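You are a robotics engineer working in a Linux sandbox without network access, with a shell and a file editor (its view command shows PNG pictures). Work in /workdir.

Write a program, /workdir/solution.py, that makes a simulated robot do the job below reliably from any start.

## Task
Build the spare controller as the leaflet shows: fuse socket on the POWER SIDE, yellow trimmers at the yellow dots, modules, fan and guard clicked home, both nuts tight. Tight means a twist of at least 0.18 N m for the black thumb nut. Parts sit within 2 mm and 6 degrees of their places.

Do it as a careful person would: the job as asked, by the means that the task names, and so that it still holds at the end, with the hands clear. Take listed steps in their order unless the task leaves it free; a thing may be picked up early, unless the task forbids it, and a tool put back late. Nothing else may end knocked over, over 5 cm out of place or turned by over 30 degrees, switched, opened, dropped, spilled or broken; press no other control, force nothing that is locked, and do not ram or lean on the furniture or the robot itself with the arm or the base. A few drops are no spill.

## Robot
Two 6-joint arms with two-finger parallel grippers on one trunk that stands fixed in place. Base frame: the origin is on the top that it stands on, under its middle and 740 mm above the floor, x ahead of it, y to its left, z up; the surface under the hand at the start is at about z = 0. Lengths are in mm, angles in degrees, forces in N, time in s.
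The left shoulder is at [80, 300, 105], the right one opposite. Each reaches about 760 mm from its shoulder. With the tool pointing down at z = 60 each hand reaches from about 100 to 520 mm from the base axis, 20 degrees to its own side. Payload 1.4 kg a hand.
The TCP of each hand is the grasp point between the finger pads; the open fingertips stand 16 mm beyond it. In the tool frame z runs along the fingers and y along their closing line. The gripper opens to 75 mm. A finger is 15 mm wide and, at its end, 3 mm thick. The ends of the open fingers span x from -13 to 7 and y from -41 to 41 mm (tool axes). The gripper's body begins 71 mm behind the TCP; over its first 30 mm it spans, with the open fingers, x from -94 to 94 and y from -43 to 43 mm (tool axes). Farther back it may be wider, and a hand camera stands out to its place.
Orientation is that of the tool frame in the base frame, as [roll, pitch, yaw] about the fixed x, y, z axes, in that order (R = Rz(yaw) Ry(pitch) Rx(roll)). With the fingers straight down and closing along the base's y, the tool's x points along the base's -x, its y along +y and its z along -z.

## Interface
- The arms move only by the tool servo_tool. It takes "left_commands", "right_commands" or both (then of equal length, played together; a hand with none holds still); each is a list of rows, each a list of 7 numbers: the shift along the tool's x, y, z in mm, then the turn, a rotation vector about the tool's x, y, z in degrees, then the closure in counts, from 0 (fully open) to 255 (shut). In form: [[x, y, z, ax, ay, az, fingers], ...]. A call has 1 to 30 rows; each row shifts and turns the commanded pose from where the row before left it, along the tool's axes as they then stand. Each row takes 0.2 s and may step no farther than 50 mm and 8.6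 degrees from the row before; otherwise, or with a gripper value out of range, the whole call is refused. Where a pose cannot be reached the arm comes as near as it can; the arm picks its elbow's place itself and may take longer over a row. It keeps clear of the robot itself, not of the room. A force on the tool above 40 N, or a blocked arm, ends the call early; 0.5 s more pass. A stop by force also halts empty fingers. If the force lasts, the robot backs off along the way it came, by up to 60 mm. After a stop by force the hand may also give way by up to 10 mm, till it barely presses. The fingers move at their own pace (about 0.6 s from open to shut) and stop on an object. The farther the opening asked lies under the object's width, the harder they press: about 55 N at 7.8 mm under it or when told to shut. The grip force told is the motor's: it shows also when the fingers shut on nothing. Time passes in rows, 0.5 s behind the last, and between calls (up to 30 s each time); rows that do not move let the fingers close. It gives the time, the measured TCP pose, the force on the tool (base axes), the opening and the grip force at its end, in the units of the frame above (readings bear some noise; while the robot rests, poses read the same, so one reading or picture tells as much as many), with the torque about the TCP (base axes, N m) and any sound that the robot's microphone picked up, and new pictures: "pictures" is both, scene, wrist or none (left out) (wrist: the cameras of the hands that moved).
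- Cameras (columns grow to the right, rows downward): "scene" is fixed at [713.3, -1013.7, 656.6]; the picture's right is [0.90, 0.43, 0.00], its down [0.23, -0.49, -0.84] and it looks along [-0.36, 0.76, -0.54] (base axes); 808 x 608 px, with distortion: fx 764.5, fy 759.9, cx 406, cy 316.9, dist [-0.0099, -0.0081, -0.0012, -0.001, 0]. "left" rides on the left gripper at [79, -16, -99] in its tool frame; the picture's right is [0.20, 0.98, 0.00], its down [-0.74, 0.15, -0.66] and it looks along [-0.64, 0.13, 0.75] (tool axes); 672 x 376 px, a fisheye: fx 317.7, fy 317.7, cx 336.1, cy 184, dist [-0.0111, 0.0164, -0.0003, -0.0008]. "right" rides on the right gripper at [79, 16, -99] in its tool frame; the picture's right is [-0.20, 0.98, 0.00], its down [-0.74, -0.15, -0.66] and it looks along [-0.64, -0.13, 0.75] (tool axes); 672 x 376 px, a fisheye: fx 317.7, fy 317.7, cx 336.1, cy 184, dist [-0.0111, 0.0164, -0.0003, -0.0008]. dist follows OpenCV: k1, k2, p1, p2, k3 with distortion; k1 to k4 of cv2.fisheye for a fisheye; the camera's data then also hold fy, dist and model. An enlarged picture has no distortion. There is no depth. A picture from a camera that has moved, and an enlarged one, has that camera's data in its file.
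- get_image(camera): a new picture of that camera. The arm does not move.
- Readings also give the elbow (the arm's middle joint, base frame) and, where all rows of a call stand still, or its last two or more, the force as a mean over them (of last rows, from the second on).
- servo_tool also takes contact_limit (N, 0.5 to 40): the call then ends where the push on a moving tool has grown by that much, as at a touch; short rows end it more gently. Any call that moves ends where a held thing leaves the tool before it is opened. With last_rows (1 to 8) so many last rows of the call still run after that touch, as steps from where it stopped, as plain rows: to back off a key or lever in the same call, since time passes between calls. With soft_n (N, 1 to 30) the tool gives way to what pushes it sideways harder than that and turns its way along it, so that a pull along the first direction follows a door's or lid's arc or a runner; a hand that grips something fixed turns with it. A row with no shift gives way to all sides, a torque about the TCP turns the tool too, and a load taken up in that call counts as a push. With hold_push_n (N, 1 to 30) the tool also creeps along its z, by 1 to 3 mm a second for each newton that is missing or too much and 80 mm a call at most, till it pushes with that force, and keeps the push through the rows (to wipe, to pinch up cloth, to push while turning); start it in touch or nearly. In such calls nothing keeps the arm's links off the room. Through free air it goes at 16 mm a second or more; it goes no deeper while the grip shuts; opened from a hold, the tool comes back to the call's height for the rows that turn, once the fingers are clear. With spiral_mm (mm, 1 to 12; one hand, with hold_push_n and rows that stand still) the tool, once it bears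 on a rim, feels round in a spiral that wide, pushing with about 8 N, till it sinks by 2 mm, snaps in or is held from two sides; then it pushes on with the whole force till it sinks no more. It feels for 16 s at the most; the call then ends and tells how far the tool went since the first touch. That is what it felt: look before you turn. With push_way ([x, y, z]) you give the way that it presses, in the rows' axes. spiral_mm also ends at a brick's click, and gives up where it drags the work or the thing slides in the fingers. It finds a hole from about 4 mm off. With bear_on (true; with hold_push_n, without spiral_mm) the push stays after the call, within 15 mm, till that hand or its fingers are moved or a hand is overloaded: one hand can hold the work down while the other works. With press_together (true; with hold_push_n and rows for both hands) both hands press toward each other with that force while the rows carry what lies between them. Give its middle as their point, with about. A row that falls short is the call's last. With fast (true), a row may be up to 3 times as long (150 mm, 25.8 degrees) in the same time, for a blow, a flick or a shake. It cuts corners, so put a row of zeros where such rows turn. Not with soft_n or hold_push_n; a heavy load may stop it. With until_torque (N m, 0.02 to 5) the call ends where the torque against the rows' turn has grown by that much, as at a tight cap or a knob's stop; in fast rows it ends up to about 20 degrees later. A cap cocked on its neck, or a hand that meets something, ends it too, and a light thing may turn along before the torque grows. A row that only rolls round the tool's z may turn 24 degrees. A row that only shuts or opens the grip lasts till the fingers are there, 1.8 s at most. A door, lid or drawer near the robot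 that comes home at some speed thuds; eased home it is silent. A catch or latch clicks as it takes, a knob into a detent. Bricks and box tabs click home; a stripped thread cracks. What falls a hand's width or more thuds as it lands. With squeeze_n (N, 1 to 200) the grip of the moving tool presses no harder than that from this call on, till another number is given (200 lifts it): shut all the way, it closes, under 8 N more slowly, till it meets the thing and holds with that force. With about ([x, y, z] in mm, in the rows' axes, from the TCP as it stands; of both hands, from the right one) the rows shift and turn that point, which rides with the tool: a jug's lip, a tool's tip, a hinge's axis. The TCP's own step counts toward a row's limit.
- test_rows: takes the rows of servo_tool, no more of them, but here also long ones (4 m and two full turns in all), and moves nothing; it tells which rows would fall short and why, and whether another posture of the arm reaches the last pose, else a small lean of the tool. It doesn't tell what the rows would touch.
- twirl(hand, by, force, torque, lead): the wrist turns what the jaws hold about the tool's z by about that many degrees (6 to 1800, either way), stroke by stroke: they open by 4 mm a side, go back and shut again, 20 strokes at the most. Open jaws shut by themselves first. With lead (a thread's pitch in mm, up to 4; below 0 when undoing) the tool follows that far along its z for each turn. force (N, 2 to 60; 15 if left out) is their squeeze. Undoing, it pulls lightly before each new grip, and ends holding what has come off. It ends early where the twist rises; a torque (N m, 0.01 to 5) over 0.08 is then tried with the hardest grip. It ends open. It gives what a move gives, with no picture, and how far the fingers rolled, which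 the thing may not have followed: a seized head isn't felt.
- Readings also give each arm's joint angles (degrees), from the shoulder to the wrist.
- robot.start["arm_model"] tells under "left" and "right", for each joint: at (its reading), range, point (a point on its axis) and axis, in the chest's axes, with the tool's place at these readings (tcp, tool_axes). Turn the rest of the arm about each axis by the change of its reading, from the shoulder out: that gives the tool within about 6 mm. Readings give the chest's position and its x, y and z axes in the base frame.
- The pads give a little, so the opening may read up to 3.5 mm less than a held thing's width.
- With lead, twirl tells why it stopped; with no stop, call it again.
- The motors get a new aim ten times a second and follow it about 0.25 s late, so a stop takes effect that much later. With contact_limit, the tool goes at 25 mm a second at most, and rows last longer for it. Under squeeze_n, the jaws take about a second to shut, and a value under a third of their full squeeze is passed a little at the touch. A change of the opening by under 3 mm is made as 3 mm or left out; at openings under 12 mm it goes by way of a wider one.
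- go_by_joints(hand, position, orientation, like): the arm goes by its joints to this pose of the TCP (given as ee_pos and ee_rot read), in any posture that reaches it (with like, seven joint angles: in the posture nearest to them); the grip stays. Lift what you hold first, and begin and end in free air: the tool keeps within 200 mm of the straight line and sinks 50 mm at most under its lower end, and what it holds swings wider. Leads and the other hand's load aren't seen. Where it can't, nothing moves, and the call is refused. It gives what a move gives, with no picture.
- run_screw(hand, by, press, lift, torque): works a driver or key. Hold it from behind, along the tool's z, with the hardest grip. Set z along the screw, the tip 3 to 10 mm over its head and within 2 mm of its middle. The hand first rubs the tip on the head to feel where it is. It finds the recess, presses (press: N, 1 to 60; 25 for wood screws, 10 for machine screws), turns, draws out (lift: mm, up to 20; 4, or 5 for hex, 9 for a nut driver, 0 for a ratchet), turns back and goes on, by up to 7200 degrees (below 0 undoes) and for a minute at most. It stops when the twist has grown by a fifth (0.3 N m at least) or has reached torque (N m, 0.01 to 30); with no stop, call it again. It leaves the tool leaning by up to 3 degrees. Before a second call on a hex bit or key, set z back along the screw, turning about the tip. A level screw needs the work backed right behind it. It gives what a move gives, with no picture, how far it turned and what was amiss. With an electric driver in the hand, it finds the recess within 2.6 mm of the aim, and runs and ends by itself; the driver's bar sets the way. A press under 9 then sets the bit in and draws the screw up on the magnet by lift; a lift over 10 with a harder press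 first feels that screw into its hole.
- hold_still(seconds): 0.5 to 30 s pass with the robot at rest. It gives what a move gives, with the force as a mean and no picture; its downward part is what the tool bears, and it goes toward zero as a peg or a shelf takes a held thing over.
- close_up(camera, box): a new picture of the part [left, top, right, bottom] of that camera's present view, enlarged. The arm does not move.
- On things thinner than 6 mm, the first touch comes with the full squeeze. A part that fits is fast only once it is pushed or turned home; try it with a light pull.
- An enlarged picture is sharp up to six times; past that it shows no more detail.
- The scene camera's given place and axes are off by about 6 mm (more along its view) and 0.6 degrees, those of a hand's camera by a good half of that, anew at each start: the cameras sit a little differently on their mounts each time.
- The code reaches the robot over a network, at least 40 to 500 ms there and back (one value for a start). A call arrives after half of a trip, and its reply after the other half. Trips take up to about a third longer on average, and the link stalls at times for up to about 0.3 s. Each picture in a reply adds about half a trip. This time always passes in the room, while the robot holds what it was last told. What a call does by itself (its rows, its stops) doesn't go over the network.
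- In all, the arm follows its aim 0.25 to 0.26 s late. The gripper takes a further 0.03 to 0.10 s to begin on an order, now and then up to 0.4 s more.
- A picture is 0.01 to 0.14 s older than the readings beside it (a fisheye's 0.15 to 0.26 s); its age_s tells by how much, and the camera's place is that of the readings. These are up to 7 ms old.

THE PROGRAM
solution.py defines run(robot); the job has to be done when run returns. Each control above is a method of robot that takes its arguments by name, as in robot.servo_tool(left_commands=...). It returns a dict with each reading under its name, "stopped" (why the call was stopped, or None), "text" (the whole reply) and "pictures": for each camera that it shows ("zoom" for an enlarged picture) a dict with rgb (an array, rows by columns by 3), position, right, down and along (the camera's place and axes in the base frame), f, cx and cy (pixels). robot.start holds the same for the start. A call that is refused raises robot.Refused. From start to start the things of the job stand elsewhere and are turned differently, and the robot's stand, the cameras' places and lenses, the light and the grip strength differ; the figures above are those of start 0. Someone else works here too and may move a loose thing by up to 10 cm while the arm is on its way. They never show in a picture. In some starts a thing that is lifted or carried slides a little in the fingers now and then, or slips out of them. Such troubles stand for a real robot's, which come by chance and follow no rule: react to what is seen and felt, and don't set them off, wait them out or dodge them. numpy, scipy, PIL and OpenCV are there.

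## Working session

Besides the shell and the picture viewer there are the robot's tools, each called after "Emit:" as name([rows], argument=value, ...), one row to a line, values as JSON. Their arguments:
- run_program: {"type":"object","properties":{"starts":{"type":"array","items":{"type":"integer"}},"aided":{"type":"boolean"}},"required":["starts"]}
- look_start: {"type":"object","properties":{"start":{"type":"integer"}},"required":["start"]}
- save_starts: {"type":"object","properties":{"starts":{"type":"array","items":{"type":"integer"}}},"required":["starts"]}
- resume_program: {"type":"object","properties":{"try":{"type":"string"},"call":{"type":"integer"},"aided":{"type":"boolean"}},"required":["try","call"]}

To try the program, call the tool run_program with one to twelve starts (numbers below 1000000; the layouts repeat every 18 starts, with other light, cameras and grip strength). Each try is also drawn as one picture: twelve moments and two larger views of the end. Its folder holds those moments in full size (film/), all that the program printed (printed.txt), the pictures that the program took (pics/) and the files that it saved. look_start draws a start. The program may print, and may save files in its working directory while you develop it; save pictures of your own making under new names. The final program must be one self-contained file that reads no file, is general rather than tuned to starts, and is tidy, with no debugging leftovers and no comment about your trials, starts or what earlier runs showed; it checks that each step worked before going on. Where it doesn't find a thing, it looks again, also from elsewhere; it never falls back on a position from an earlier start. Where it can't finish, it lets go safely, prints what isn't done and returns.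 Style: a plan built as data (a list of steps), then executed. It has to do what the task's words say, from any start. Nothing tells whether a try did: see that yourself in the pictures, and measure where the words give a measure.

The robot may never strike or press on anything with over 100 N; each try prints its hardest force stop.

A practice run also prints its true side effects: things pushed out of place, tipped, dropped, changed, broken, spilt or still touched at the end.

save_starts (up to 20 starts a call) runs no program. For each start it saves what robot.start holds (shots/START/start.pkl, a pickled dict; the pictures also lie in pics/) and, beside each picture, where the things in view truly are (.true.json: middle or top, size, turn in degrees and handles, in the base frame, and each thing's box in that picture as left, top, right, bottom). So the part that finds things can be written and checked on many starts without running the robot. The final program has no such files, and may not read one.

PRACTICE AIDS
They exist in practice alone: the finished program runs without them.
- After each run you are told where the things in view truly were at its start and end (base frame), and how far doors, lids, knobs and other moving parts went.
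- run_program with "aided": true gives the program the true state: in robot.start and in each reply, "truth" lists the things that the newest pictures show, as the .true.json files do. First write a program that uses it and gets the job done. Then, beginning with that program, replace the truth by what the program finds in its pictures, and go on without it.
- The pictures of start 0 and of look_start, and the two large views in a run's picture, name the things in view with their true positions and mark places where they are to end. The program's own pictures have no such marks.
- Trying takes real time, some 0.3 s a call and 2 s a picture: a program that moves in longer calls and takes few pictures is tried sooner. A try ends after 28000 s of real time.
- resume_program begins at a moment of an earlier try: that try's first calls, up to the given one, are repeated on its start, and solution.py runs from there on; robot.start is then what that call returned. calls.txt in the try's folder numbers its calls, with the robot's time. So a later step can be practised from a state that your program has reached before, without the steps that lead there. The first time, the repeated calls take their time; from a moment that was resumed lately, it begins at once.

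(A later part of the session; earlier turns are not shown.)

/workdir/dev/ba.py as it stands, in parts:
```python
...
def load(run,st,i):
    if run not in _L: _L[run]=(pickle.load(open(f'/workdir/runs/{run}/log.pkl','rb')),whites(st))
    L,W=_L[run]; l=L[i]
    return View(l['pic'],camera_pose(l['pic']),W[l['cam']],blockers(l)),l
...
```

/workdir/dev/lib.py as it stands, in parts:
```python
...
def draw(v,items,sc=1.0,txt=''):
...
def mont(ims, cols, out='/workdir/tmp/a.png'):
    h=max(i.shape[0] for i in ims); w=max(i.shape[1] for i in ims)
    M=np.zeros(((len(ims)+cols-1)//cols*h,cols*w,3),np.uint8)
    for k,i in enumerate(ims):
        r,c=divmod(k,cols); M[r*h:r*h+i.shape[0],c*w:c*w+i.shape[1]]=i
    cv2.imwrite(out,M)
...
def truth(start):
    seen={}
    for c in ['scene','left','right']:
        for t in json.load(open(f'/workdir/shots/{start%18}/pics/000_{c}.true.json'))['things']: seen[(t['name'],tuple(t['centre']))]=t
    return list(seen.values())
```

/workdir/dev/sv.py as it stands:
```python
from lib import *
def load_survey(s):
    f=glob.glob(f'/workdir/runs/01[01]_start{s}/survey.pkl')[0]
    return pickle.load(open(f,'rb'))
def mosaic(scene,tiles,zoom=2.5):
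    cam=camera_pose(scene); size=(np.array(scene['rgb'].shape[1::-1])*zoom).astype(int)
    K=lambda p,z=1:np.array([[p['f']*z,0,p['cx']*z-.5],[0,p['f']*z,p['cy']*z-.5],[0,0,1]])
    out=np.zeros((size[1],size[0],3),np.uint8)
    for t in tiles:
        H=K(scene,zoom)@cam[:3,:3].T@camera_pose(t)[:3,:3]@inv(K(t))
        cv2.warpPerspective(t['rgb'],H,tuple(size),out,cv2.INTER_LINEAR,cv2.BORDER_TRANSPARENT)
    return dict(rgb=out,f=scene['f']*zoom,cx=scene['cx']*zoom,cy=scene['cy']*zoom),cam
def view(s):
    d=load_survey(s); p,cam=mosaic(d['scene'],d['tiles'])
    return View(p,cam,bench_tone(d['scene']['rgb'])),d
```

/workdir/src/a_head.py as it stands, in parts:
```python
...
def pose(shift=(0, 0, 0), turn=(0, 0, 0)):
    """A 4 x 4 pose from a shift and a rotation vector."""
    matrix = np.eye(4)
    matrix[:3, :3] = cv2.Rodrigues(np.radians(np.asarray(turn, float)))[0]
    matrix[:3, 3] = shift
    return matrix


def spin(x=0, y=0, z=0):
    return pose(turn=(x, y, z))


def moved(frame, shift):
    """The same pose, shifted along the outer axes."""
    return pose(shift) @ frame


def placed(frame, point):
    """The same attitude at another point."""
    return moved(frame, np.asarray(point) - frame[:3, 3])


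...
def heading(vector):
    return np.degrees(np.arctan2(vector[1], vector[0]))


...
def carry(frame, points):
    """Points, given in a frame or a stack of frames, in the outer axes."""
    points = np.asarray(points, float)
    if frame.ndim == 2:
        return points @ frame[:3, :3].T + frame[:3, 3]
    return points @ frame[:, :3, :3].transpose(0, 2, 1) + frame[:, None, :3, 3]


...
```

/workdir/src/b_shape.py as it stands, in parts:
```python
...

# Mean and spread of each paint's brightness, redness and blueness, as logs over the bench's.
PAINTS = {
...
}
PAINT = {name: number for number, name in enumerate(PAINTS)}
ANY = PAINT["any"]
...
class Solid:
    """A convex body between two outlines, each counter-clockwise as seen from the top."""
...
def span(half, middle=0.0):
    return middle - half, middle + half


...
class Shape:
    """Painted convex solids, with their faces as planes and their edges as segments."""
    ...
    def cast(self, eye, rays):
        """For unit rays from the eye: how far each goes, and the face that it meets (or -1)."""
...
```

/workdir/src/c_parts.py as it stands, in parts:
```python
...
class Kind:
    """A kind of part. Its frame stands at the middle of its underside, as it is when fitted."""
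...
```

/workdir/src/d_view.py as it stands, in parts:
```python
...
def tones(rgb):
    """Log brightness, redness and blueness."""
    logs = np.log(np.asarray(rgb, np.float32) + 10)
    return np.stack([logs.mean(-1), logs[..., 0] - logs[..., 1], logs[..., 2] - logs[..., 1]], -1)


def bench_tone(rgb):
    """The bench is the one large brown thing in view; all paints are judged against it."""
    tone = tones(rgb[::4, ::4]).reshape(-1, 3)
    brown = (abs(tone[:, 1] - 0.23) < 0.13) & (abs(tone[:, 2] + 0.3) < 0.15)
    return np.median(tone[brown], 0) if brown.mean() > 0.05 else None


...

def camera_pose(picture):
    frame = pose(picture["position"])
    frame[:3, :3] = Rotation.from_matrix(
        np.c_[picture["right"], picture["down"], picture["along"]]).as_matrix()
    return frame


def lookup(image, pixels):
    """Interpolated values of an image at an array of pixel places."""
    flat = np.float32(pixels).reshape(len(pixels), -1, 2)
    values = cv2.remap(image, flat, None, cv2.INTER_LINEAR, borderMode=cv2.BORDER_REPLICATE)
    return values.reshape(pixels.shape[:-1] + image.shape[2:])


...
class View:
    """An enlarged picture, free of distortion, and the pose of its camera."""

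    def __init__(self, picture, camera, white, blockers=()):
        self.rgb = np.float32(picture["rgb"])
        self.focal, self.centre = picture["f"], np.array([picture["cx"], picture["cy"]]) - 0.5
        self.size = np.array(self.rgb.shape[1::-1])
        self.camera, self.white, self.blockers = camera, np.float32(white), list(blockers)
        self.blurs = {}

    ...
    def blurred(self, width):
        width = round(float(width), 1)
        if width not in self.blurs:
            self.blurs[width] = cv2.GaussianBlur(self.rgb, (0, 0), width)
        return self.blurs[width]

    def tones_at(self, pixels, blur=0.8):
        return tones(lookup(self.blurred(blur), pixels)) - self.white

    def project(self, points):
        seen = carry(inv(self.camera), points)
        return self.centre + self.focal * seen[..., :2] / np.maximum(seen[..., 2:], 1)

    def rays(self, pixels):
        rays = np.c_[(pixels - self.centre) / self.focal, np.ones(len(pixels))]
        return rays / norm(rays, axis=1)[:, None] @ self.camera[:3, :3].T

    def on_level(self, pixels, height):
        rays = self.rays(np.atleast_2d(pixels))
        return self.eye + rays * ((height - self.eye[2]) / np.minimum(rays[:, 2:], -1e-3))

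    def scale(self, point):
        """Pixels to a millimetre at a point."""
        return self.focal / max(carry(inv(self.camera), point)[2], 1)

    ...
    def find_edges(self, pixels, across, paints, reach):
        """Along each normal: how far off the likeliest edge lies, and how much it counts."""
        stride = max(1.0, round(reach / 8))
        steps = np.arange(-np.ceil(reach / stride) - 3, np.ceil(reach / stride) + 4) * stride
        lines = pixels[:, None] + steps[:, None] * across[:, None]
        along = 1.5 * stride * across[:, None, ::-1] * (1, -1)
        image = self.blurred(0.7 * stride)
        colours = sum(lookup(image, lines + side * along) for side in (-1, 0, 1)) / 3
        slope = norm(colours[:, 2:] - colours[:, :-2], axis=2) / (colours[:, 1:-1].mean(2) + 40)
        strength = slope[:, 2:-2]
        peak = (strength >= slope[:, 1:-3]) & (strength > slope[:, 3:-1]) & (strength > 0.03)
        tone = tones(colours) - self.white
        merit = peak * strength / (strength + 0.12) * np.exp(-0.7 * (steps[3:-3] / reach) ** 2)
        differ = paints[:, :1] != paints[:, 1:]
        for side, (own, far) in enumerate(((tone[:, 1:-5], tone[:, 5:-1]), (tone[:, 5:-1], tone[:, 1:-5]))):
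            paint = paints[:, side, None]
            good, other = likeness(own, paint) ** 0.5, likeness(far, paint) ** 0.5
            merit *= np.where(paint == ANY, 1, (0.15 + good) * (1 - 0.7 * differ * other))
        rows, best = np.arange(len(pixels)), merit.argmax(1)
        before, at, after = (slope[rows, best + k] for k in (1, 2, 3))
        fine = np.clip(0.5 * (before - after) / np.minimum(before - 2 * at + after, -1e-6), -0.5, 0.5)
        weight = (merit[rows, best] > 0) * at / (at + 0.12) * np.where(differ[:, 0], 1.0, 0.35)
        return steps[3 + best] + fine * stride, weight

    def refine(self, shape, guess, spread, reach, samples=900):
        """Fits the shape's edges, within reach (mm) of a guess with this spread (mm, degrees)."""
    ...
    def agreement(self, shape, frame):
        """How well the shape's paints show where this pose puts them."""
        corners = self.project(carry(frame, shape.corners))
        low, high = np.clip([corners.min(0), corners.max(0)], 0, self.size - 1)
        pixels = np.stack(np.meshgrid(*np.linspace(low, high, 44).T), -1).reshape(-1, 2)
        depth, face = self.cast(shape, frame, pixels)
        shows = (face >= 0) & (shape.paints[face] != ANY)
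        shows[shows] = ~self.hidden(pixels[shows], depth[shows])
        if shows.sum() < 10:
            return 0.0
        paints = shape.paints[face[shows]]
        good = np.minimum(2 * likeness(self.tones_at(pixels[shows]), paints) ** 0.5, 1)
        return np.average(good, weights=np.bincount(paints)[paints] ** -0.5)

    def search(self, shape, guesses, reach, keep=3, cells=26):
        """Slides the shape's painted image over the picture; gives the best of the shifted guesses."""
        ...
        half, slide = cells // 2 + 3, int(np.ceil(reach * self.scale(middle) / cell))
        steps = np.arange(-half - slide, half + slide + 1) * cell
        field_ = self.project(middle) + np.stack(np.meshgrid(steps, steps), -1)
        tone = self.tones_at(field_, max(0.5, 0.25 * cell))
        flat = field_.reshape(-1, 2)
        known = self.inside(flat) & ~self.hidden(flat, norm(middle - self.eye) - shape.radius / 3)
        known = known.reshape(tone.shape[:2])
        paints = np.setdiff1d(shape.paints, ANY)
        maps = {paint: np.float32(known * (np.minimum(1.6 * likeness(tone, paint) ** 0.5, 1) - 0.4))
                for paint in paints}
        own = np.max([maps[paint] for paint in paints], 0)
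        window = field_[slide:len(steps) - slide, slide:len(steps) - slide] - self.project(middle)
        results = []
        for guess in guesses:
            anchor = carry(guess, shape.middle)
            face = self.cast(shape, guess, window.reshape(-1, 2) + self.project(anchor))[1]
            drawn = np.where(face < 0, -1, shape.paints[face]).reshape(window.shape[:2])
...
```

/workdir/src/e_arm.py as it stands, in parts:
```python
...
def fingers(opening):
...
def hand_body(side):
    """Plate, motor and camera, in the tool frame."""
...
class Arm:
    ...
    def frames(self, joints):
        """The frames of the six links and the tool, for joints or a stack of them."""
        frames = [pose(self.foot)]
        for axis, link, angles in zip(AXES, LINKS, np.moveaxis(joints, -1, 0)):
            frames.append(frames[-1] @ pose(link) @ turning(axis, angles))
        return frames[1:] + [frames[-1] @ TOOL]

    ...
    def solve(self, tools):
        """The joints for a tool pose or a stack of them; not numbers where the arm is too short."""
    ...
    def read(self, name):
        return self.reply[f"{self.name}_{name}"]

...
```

View /workdir/tmp/a.png

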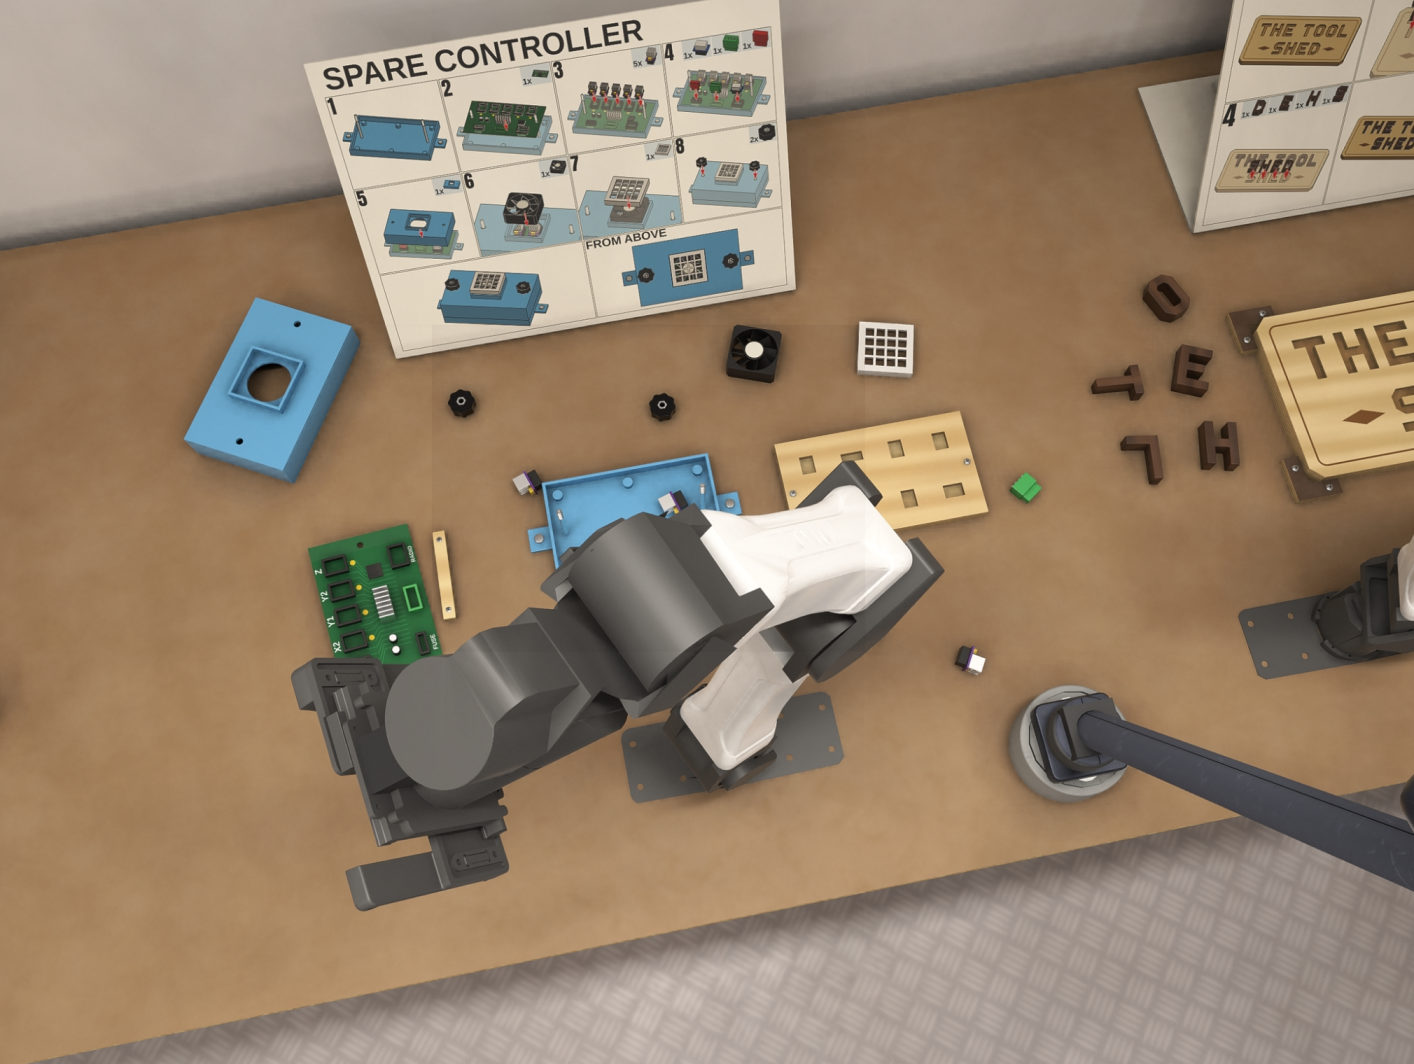

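```bash
cd /workdir; cat >> dev/sv.py <<'E'
NAMES={'circuit board':'board','blue hood':'hood','motor driver':'driver','red fuse':'fuse','terminal block':'terminal block','radio module':'radio','black fan':'fan','white fan guard':'guard','black thumb nut':'nut'}
def parts(s): return [dict(t,kind=NAMES[t['name']]) for t in truth(s) if t['name'] in NAMES]
E
cat > tmp/t3.py <<'E'
import sys; sys.path.insert(0,'/workdir/dev')
from sv import *
ims=[]
for s in [100,103,104,108,109,111,112,114,116]:
    v,d=view(s)
    for t in parts(s):
        if t['kind'] in('hood','board','fan','guard'): continue
        c=v.project(np.array(t['centre'])).astype(int); r=36
        im=np.uint8(v.rgb[max(0,c[1]-r):c[1]+r,max(0,c[0]-r):c[0]+r,::-1]); ims.append(cv2.resize(im,None,fx=1.8,fy=1.8,interpolation=cv2.INTER_CUBIC))
mont(ims,10)
E
python3 tmp/t3.py
```

```text
(no output)
```

View /workdir/tmp/a.png

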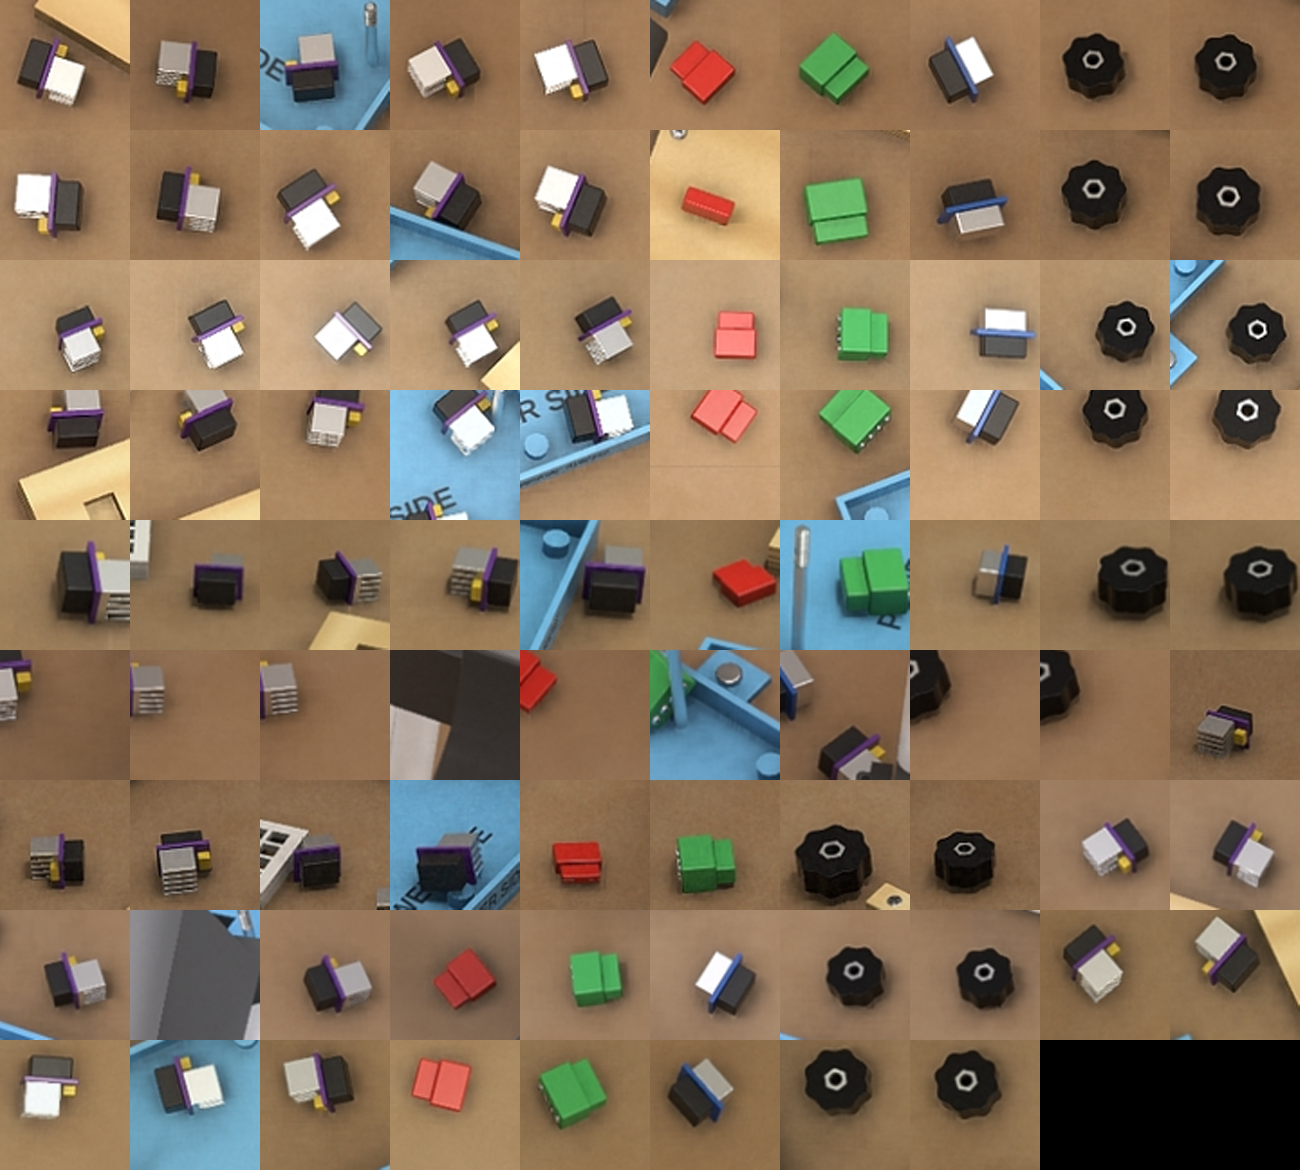

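```bash
cd /workdir; cat >> dev/sv.py <<'E'
def resting(kind,attitude,point,level=0.):
    s=kind.shape; T=placed(attitude,(0,0,0)); m=carry(T,s.middle)
    return moved(T,(point[0]-m[0],point[1]-m[1],level-carry(T,s.corners)[:,2].min()))
def locate(v,kind,point,reach,level=0.,keep=6,step=15):
    g=[resting(kind,spin(z=y)@r,point,level) for i,r in enumerate(kind.rests) for y in np.arange(0,360/(kind.symmetry if i==0 else 1),step)]
    c=v.search(kind.shape,g,reach,keep)
    f=[v.refine(kind.shape,T,(8,8,2,2,2,15),2+kind.shape.radius/10,300) for sc,T in c]
    return max(f,key=lambda f:f.score),c[0][0]
E
cat > tmp/t4.py <<'E'
import sys; sys.path.insert(0,'/workdir/dev')
from sv import *
S={}; ims=[]; t0=time.time()
for s in range(100,118):
    v,d=view(s)
    for t in parts(s):
        k=KINDS[t['kind']]
        f,sc=locate(v,k,t['centre'],30,max(0,t['foot_top_z'][0]))
        c=v.project(carry(f.pose,k.shape.middle)); r=k.shape.radius*v.scale(carry(f.pose,k.shape.middle))
        px=np.stack(np.meshgrid(*np.linspace(c-r,c+r,60).T),-1).reshape(-1,2)
        F=[v.cast(k.shape,f.pose,px+o)[1] for o in((0,0),(1,1),(-1,1),(1,-1),(-1,-1))]
        P=np.array([np.where(x<0,-1,k.shape.paints[x]) for x in F]); ok=(P==P[0]).all(0)&(P[0]>=0)
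        S.setdefault(k.name,[]).append((s,f.edges,f.paints,sc,P[0][ok],v.tones_at(px[ok],.5),f.pose,t))
pickle.dump(S,open('tmp/t4.pkl','wb')); print(time.time()-t0)
for n,L in S.items():
    print(n,'edges',np.percentile([l[1] for l in L],[0,10,50,100]),'paints',np.percentile([l[2] for l in L],[0,10,50,100]),'search',np.percentile([l[3] for l in L],[0,10,50,100]))
# scatter
cols={'black':(90,90,90),'metal':(200,200,200),'white':(255,255,255),'blue':(255,180,80),'board':(0,120,0),'green':(0,255,0),'red':(0,0,255),'purple':(255,0,200),'navy':(255,60,0),'yellow':(0,255,255)}
A=np.zeros((700,700,3),np.uint8); B=A.copy()
for n,L in S.items():
    for l in L:
        if l[1]<.55: continue
        for name,c in cols.items():
            T=l[5][l[4]==PAINT[name]]
            for x in T[::max(1,len(T)//25)]:
                cv2.circle(A,(int(350+250*x[1]),int(350-250*x[2])),1,c,-1)
                sat=np.hypot(x[1]+.19,x[2]-.23); cv2.circle(B,(int(30+350*sat),int(250-250*x[0])),1,c,-1)
for g in np.arange(-1.5,1.6,.5):
    cv2.line(A,(int(350+250*g),0),(int(350+250*g),699),(50,50,50)); cv2.line(A,(0,int(350-250*g)),(699,int(350-250*g)),(50,50,50))
    cv2.line(B,(int(30+350*g),0),(int(30+350*g),699),(50,50,50)); cv2.line(B,(0,int(250-250*g)),(699,int(250-250*g)),(50,50,50))
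mont([A,B],2)
E
python3 tmp/t4.py
```

```text
37.913299798965454
board edges [0.27 0.53 0.71 0.94] paints [0.5  0.53 0.7  0.88] search [-0.02  0.01  0.11  0.34]
hood edges [0.24 0.86 0.93 0.99] paints [0.5  0.86 0.87 0.89] search [0.07 0.42 0.44 0.5 ]
driver edges [0.27 0.71 0.88 1.  ] paints [0.57 0.72 0.85 0.9 ] search [0.11 0.27 0.4  0.48]
fuse edges [0.46 0.8  0.87 0.98] paints [0.31 0.68 0.94 0.99] search [-0.07  0.2   0.46  0.58]
terminal block edges [0.48 0.64 0.81 0.99] paints [0.77 0.8  0.86 0.96] search [0.42 0.47 0.54 0.61]
radio edges [0.27 0.74 0.88 0.97] paints [0.7  0.71 0.78 0.86] search [0.21 0.24 0.35 0.43]
fan edges [0.89 0.94 0.96 0.99] paints [0.89 0.92 0.95 0.97] search [0.47 0.51 0.53 0.56]
guard edges [0.84 0.86 0.93 0.99] paints [0.95 0.96 0.97 1.  ] search [0.49 0.53 0.58 0.68]
nut edges [0.72 0.85 0.96 1.  ] paints [0.77 0.84 0.91 0.94] search [0.34 0.43 0.5  0.52]
```

View /workdir/tmp/a.png

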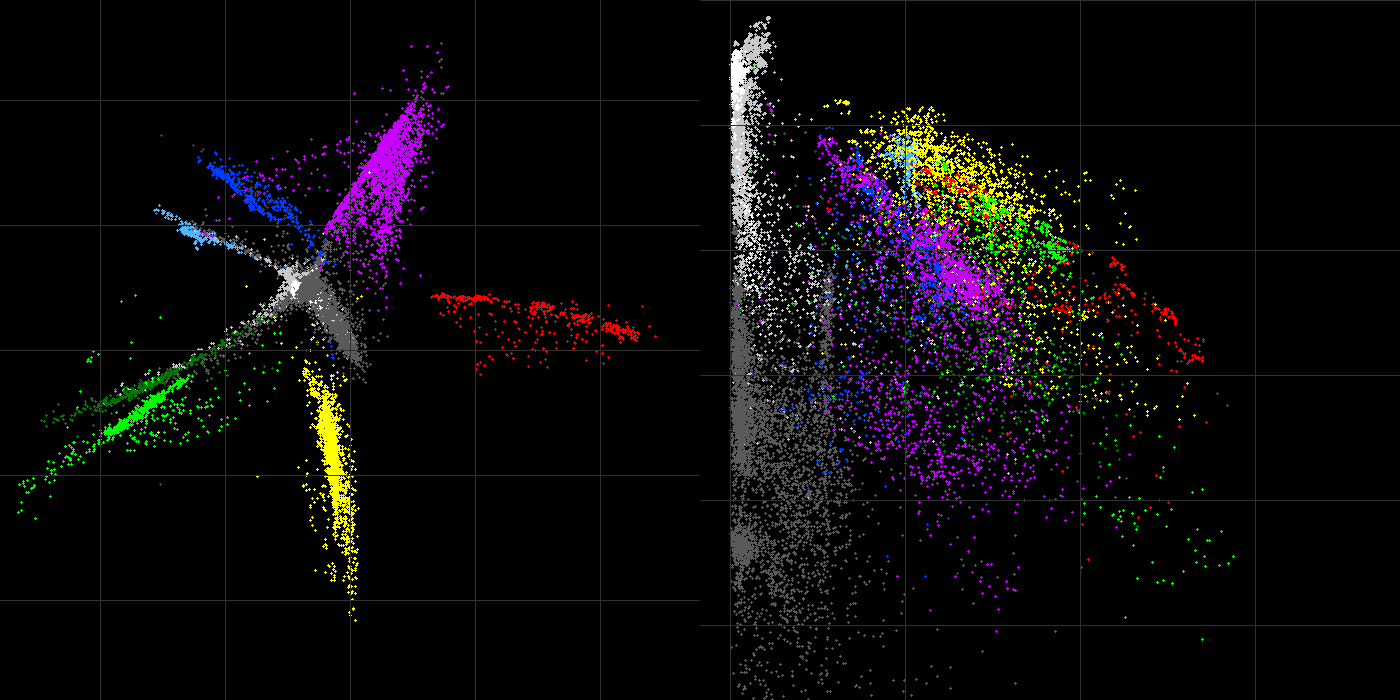

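```bash
cd /workdir; python3 - <<'E'
import re
s=open('src/b_shape.py').read()
a=s.index('# Mean and spread'); b=s.index('PAINT = {name')
s=s[:a]+'''# Each paint's hue and its spread, and the ranges of its saturation and of its brightness over the bench's.
PAINTS = {
    "bench": (-50, 2, 0.22, 0.4, -0.7, 0.3),
    "wood": (-66, 4, 0.25, 0.55, 0.05, 0.8),
    "black": (-50, 20, 0.0, 0.12, -3.0, -0.4),
    "metal": (-50, 10, -0.05, 0.1, -0.4, 1.5),
    "white": (-50, 10, -0.05, 0.1, 0.0, 1.5),
    "blue": (154, 4, 0.3, 0.7, -0.7, 0.7),
    "board": (212, 3, 0.25, 1.2, -1.2, 0.4),
    "green": (222, 5, 0.5, 1.4, -1.2, 0.5),
    "red": (-8, 4, 0.55, 1.6, -1.2, 0.5),
    "purple": (53, 7, 0.28, 1.1, -1.4, 0.6),
    "navy": (123, 6, 0.3, 1.1, -1.2, 0.6),
    "yellow": (-79, 3, 0.55, 1.5, -0.8, 0.7),
    "any": (0, 1e3, -9, 9, -9, 9),
}
'''+s[b:]
open('src/b_shape.py','w').write(s)
s=open('src/d_view.py').read()
a=s.index('def bench_tone'); b=s.index('def camera_pose')
s=s[:a]+'''def grey_tone(rgb):
    """The tone of a grey as bright as the bench, which is the one large brown thing in view."""
    tone = tones(rgb[::4, ::4]).reshape(-1, 3)
    brown = (abs(tone[:, 1] - 0.23) < 0.13) & (abs(tone[:, 2] + 0.3) < 0.15)
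    return np.median(tone[brown], 0) + (0, -0.21, 0.25) if brown.mean() > 0.05 else None


def likeness(tone, paint):
    """From 0 to 1, how well tones go with a paint, or each with its own paint."""
    hue, spread, pale, deep, dark, bright = np.moveaxis(np.float32(list(PAINTS.values()))[paint], -1, 0)
    light, red, blue = np.moveaxis(tone, -1, 0)
    cosine, sine = np.cos(np.radians(hue)), np.sin(np.radians(hue))
    along, across = red * cosine + blue * sine, blue * cosine - red * sine
    nearest = np.clip(along, pale, deep)
    miss = (across / (0.035 + np.radians(spread) * abs(nearest))) ** 2 + ((along - nearest) / 0.05) ** 2
    return (1 + (miss + ((light - np.clip(light, dark, bright)) / 0.15) ** 2) / 6) ** -2


'''+s[b:]
s=s.replace("good, other = likeness(own, paint) ** 0.5, likeness(far, paint) ** 0.5","good, other = likeness(own, paint), likeness(far, paint)")
s=s.replace("np.minimum(2 * likeness(self.tones_at(pixels[shows]), paints) ** 0.5, 1)","np.minimum(1.5 * likeness(self.tones_at(pixels[shows]), paints), 1)")
s=s.replace("np.minimum(1.6 * likeness(tone, paint) ** 0.5, 1)","np.minimum(1.5 * likeness(tone, paint), 1)")
s=s.replace("self.white","self.grey").replace("camera, white, blockers","camera, grey, blockers").replace("np.float32(white)","np.float32(grey)")
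open('src/d_view.py','w').write(s)
E
sed -i 's/bench_tone/grey_tone/g' dev/*.py; sed -i '/^# scatter/,$d' tmp/t4.py; python3 tmp/t4.py
cat > tmp/t5.py <<'E'
import sys; sys.path.insert(0,'/workdir/dev')
from sv import *
S=pickle.load(open('tmp/t4.pkl','rb')); ims=[]; V={}
A=sorted([(l[1]*l[2],n,l) for n,L in S.items() for l in L],key=lambda x:x[0])[:40]
for sc,n,l in sorted(A,key=lambda x:x[2][0]):
    if l[0] not in V: V={l[0]:view(l[0])[0]}
    v=V[l[0]]; k=KINDS[n]; m=carry(l[6],k.shape.middle); c=v.project(m); r=1.3*k.shape.radius*v.scale(m); z=80/r
    w=View(dict(rgb=cv2.warpAffine(v.rgb,np.array([[z,0,80-c[0]*z],[0,z,80-c[1]*z]]),(160,160),flags=cv2.INTER_CUBIC).clip(0,255),f=v.focal*z,cx=80.5+(v.centre[0]-c[0])*z,cy=80.5+(v.centre[1]-c[1])*z),v.camera,v.grey)
    ims.append(draw(w,[(k.shape,l[6],(0,255,255))],1,f'{l[0]} {l[1]:.2f} {l[2]:.2f} {l[3]:.2f}'))
mont(ims,8)
E
python3 tmp/t5.py
```

```text
38.16134762763977
board edges [0.26 0.5  0.72 0.88] paints [0.34 0.53 0.72 0.84] search [-0.06  0.05  0.26  0.37]
hood edges [0.17 0.85 0.93 0.99] paints [0.44 0.79 0.81 0.85] search [0.09 0.44 0.47 0.53]
driver edges [0.17 0.7  0.88 1.  ] paints [0.37 0.67 0.78 0.88] search [0.08 0.36 0.44 0.55]
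fuse edges [0.34 0.82 0.9  0.98] paints [0.02 0.85 0.96 0.98] search [-0.23  0.56  0.67  0.7 ]
terminal block edges [0.52 0.6  0.77 0.99] paints [0.59 0.7  0.84 0.95] search [0.37 0.48 0.58 0.65]
radio edges [0.29 0.75 0.88 0.96] paints [0.6  0.67 0.74 0.84] search [0.21 0.33 0.42 0.46]
fan edges [0.88 0.92 0.96 0.99] paints [0.81 0.84 0.87 0.89] search [0.53 0.54 0.57 0.59]
guard edges [0.84 0.86 0.93 0.99] paints [0.96 0.98 0.99 1.  ] search [0.54 0.55 0.62 0.69]
nut edges [0.76 0.88 0.96 1.  ] paints [0.68 0.7  0.8  0.86] search [0.35 0.42 0.49 0.54]
```

View /workdir/tmp/a.png

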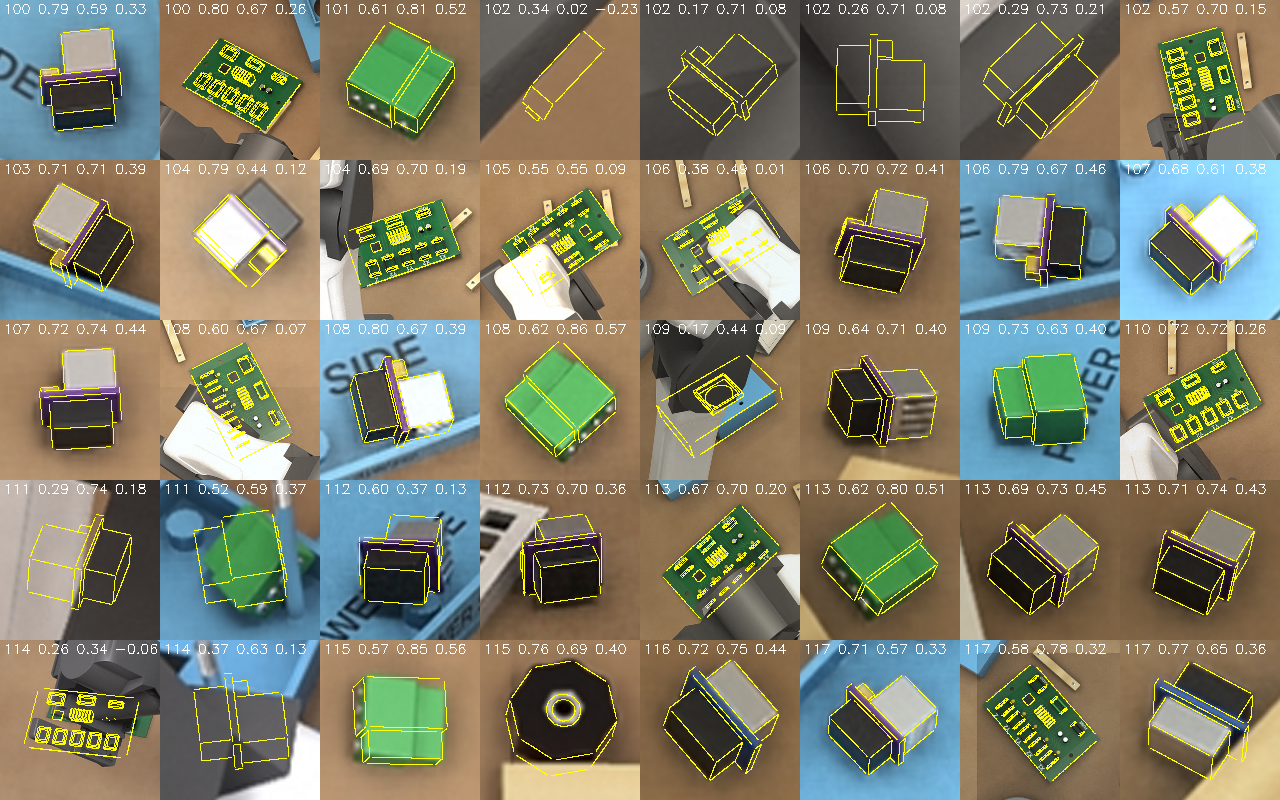

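```bash
cd /workdir; cat > tmp/t6.py <<'E'
import sys; sys.path.insert(0,'/workdir/dev')
from sv import *
class R: pass
BODY=[[rod(0,0,48,(0,140),'any',8)],
      [box(span(42),span(45),(-42,300),'any')],
      [box((-100,42),span(45),(-42,70),'any'),box((-95,-25),span(36),(0,280),'any')],
      [box((-42,36),span(42),(-38,110),'any')],
      [box(span(42),span(36),(-36,60),'any')]]
POLE=Shape([rod(0,0,52,(0,45),'any'),rod(0,0,40,(0,140),'any',8),rod(0,0,22,(0,1100),'any',8)])
ims=[]
for s in (102,108,112,114):
    v,d=view(s); r=R(); r.start=d['start']; items=[(POLE,np.eye(4),(0,255,255))]
    for h in('left','right'):
        a=Arm(r,h); F=a.frames(d['joints'][h])
        items+=[(Shape(b),f,(0,255,0)) for b,f in zip(BODY,F)]+[(Shape(hand_body(a.side)+fingers(75)),F[-1],(0,0,255))]
    ims.append(draw(v,items,.36))
mont(ims,2)
E
python3 tmp/t6.py
```

```text
(no output)
```

View /workdir/tmp/a.png

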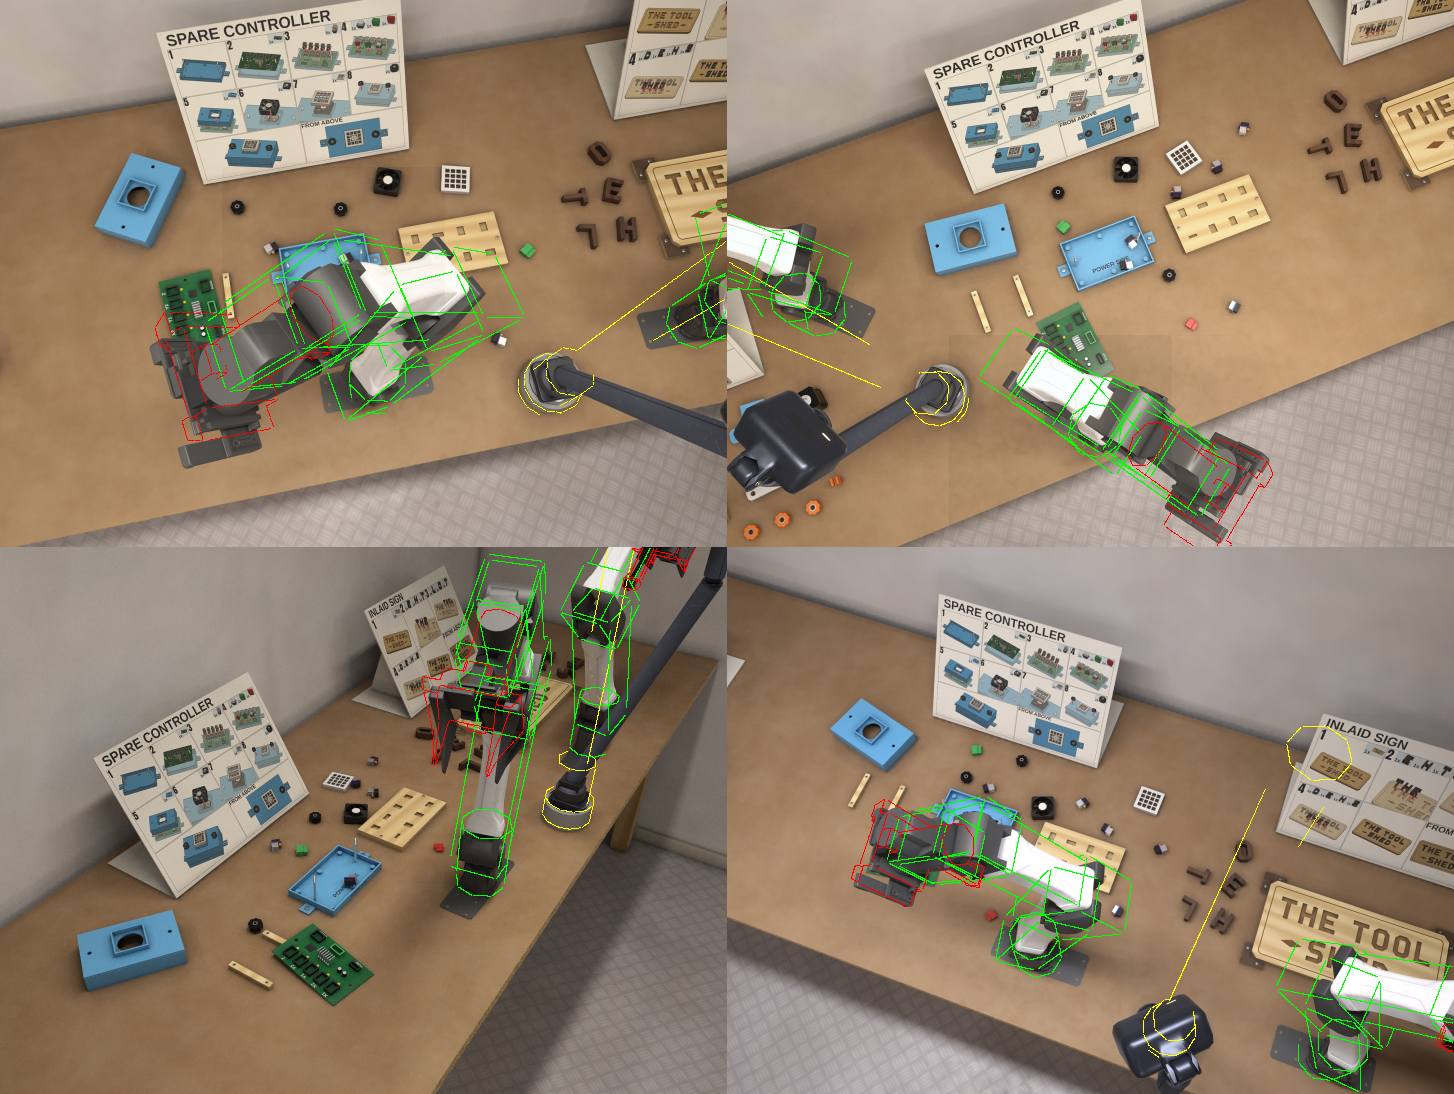

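```bash
cd /workdir; cat > tmp/t7.py <<'E'
import sys; sys.path.insert(0,'/workdir/dev')
from sv import *
A=np.zeros((3,3));b=np.zeros(3)
for s,p in((108,(790-727,440)),(112,(718,565-547)),(114,(1162-727,1040-547))):
    v,d=view(s); r=v.rays(np.array([p])/.36)[0]; P=np.eye(3)-np.outer(r,r); A+=P; b+=P@v.eye
print('head',np.linalg.solve(A,b))
sheet=box(span(210),(0,297),(-2,0),'white'); T=spin(x=63)
LEAF=Kind('leaflet',Shape([Solid(carry(T,sheet.foot),carry(T,sheet.top),'white')]),'white')
def seeds(v,paint,lo,hi):
    tone=tones(v.blurred(1.0)[::2,::2])-v.grey
    m=np.uint8(likeness(tone,PAINT[paint])>.5)
    n,lab,st,ce=cv2.connectedComponentsWithStats(cv2.morphologyEx(m,cv2.MORPH_CLOSE,np.ones((5,5))))
    P=v.on_level(ce*2,10); ar=st[:,4]*4/np.array([v.scale(p)**2 for p in P])
    return [P[i] for i in np.argsort(-ar) if i and lo<ar[i]<hi]
ims=[];R={}
for s in range(100,118):
    v,d=view(s); items=[]; res={}
    for n in('base','tray'):
        k=KINDS[n]; f=max([locate(v,k,p,70,keep=3,step=10)[0] for p in seeds(v,k.key,2500,40000)[:4]],key=lambda f:f.score); res[n]=f; items.append((k.shape,f.pose,(0,0,255)))
    B=res['base'].pose; u=res['tray'].pose[:3,3]-B[:3,3]
    if np.dot(B[:3,0],u)<0: B=B@spin(z=180)
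    g=[B@pose((-36,310,0),(0,0,y)) for y in range(-12,13,4)]; g=[resting(LEAF,spin(z=heading(x[:3,0])),x[:3,3]) for x in g]
    f=max([v.refine(LEAF.shape,T,(30,30,3,2,2,10),20,300) for _,T in v.search(LEAF.shape,g,100)],key=lambda f:f.score); L=f.pose; items.append((LEAF.shape,L,(0,0,255)))
    rel=lambda T:np.r_[(inv(L)@T)[:2,3],(heading((inv(L)@T)[:3,0])+90)%180-90]
    print(s,'leaf',L[:2,3],round(heading(L[:3,0]),1),round(f.score,2),'base',B[:2,3],rel(B),round(res['base'].score,2),'tray',rel(res['tray'].pose),round(res['tray'].score,2))
    ims.append(draw(v,items,.17)); R[s]=(L,B,res['tray'].pose)
pickle.dump(R,open('tmp/t7.pkl','wb'))
E
python3 tmp/t7.py
```

```text
head [-134.05   18.78  576.94]
100 leaf [725.78 367.89] -101.9 0.15 base [295.13 357.06] [  99.18 -419.21   11.76] 0.55 tray [ 802.55 -257.32  -78.26] 0.32
101 leaf [524.23  64.25] -90.5 0.59 base [298.9   64.74] [   1.44 -225.32    0.56] 0.79 tray [868.95 237.84 -12.27] 0.54
102 leaf [716.3  798.15] -44.0 0.03 base [524.55 681.29] [ -56.63 -217.3    14.69] 0.35 tray [  525.99 -1133.66    43.17] 0.44
103 leaf [695.57  88.11] -32.6 0.21 base [ 379.66 -180.52] [-121.72 -396.42  -12.56] 0.76 tray [ 586.95 -550.94   77.12] 0.56
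104 leaf [ 156.18 -562.28] 135.3 0.36 base [ 393.05 -255.05] [  47.71 -384.98    0.07] 0.75 tray [825.28 -55.71  -0.03] 0.26
105 leaf [633.22 -83.76] -46.4 0.27 base [ 383.72 -247.49] [ -53.42 -293.6     1.61] 0.93 tray [ 667.23 -277.52  -88.38] 0.46
106 leaf [590.21   9.61] -51.2 0.22 base [ 388.39 -173.31] [  15.87 -271.71    6.25] 0.85 tray [831.53 245.22  -4.73] 0.53
107 leaf [ 204.49 -488.22] 125.0 0.12 base [ 381.75 -173.25] [ 156.57 -325.73   10.4 ] 0.67 tray [ 505.69 -526.52    9.73] 0.23
108 leaf [562.53 -18.28] -45.1 0.48 base [ 404.68 -175.39] [   0.03 -222.68   -0.19] 0.51 tray [ 728.26 -222.48   89.82] 0.56
109 leaf [638.34  84.04] -38.5 0.1 base [ 386.24 -189.52] [ -27.   -371.02   -5.42] 0.58 tray [ 760.68 -496.53   -6.34] 0.57
110 leaf [547.76 -30.07] -46.2 0.74 base [ 388.99 -177.93] [  -3.21 -216.44    1.44] 0.66 tray [ 723.21 -192.49  -89.2 ] 0.58
111 leaf [658.7  317.75] -86.6 0.2 base [322.9  453.32] [-155.43 -327.08   -3.1 ] 0.79 tray [ 805.21 -403.71   -2.12] 0.46
112 leaf [658.56 301.3 ] -76.1 0.24 base [293.09 459.32] [-241.08 -316.89  -13.7 ] 0.85 tray [ 666.87 -609.52    4.86] 0.32
113 leaf [521.78  57.53] -87.9 0.49 base [302.04  59.41] [ -10.08 -219.49   -1.55] 0.78 tray [ 753.26 -243.54   -1.41] 0.43
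114 leaf [711.05 898.52] -101.6 0.16 base [424.88 854.84] [ 100.37 -271.54   -4.43] 0.33 tray [1079.86  139.    -88.05] 0.27
115 leaf [633.66  79.31] -45.5 0.29 base [ 384.11 -196.62] [  21.99 -371.38    0.22] 0.89 tray [ 681.39 -359.71   89.89] 0.17
116 leaf [531.28  -3.98] -37.1 0.15 base [ 395.41 -171.54] [  -7.21 -215.51   -8.07] 0.53 tray [ 731.5  -161.13   77.6 ] 0.13
117 leaf [536.58  -8.23] -46.3 0.39 base [ 383.03 -168.74] [  10.17 -221.73    1.23] 0.55 tray [ 766.2  -239.83    1.57] 0.6
```

```bash
cd /workdir; python3 - <<'E'
s=open('tmp/t7.py').read()
a=s.index("ims=[];R={}")
s=s[:a]+'''ims=[];R={}
for s in range(100,118):
    if s in(102,114): continue
    v,d=view(s); k=KINDS['base']
    fb=max([locate(v,k,p,70,keep=3,step=10)[0] for p in seeds(v,k.key,2500,40000)[:4]],key=lambda f:f.score); B=fb.pose
    best=None
    for Bx in(B,B@spin(z=180)):
        g=[resting(LEAF,spin(z=heading(Bx[:3,0])+y),carry(Bx,(0,290,0))) for y in(-4,0,4)]
        c=v.search(LEAF.shape,g,60)
        if best is None or c[0][0]>best[0]: best=(c[0][0],c,Bx)
    B=best[2]
    f=max([v.refine(LEAF.shape,T,(30,30,3,2,2,10),r,300) for _,T in best[1] for r in(8,20)],key=lambda f:f.score); L=f.pose
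    ft=locate(v,KINDS['tray'],carry(B,(247,0,0)),50,keep=3,step=5)[0]
    rel=lambda T:np.r_[(inv(B)@T)[:2,3],(heading((inv(B)@T)[:3,0])+90)%180-90]
    print(s,'base',B[:2,3],round(heading(B[:3,0]),1),round(fb.score,2),'leaf',rel(L),round(f.score,2),round(best[0],2),'tray',rel(ft.pose),round(ft.score,2))
    # top view in the base's frame
    g=np.stack(np.meshgrid(np.arange(-560,560,2.5),np.arange(480,-420,-2.5)),-1); P=carry(B,np.c_[g.reshape(-1,2),np.full(g.size//2,6)])
    im=np.uint8(lookup(v.rgb,v.project(P).reshape(g.shape))[...,::-1]).copy()
    for x in range(-500,501,100): cv2.line(im,(int((x+560)/2.5),0),(int((x+560)/2.5),4),(0,0,255))
    for y in range(-400,401,100): cv2.line(im,(0,int((480-y)/2.5)),(4,int((480-y)/2.5)),(0,0,255))
    ims.append(im); R[s]=(L,B,ft.pose)
pickle.dump(R,open('tmp/t7.pkl','wb')); mont([ims[i] for i in(0,1,2,3,4,7,9,10,12)],3)
'''
open('tmp/t7.py','w').write(s)
E
python3 tmp/t7.py
```

```text
head [-134.05   18.78  576.94]
100 base [295.13 357.06] -90.1 0.55 leaf [ 16.13 215.8   -0.08] 0.52 0.38 tray [247.87  -7.75   0.33] 0.94
101 base [298.9   64.74] -89.9 0.79 leaf [  0.16 221.82  -0.01] 0.77 0.4 tray [246.36  -2.89  -0.24] 0.81
103 base [ 379.66 -180.52] -45.1 0.76 leaf [-37.19 299.36   0.06] 0.23 0.38 tray [248.44  -4.52  -0.48] 0.76
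104 base [ 393.05 -255.05] -44.6 0.75 leaf [  0.82 223.82  -0.12] 0.51 0.4 tray [245.03  -3.22  -0.03] 0.94
105 base [ 383.72 -247.49] -44.8 0.93 leaf [ 48.82 300.19  -5.2 ] 0.36 0.41 tray [244.49  -5.27  -0.14] 0.72
106 base [ 388.39 -173.31] -45.0 0.85 leaf [  1.47 209.31  -1.54] 0.75 0.42 tray [246.16  -4.55   0.72] 0.88
107 base [ 381.75 -173.25] 135.4 0.67 leaf [  8.02 330.55   3.67] 0.07 0.4 tray [172.36   8.64  78.9 ] 0.14
108 base [ 404.68 -175.39] -45.3 0.51 leaf [ -0.83 222.65   0.19] 0.47 0.4 tray [248.12  -2.9    0.47] 0.84
109 base [ 386.24 -189.52] 136.1 0.58 leaf [ 26.98 295.56  -4.73] 0.15 0.37 tray [208.25  45.92  82.57] 0.15
110 base [ 388.99 -177.93] -44.7 0.66 leaf [  8.72 216.82  -1.45] 0.74 0.34 tray [245.62  -6.04  -0.4 ] 0.94
111 base [322.9  453.32] -89.7 0.79 leaf [  3.52 228.46   0.09] 0.51 0.36 tray [188.02 -14.6   34.4 ] 0.25
112 base [293.09 459.32] -89.9 0.85 leaf [  1.2  222.6    0.44] 0.48 0.35 tray [251.62  -5.48   1.97] 0.85
113 base [302.04  59.41] -89.4 0.78 leaf [  3.56 216.04   1.71] 0.73 0.38 tray [246.83  -4.42   0.73] 0.88
115 base [ 384.11 -196.62] -45.3 0.89 leaf [  0.33 220.6   -0.12] 0.8 0.39 tray [244.38  -5.07  -0.09] 0.88
116 base [ 395.41 -171.54] -45.3 0.53 leaf [-27.71 281.67  -4.61] 0.24 0.38 tray [242.32  -7.36   0.11] 0.57
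117 base [ 383.03 -168.74] -45.0 0.55 leaf [ -3.42 217.26   0.3 ] 0.77 0.38 tray [243.8   -7.2    0.95] 0.68
```

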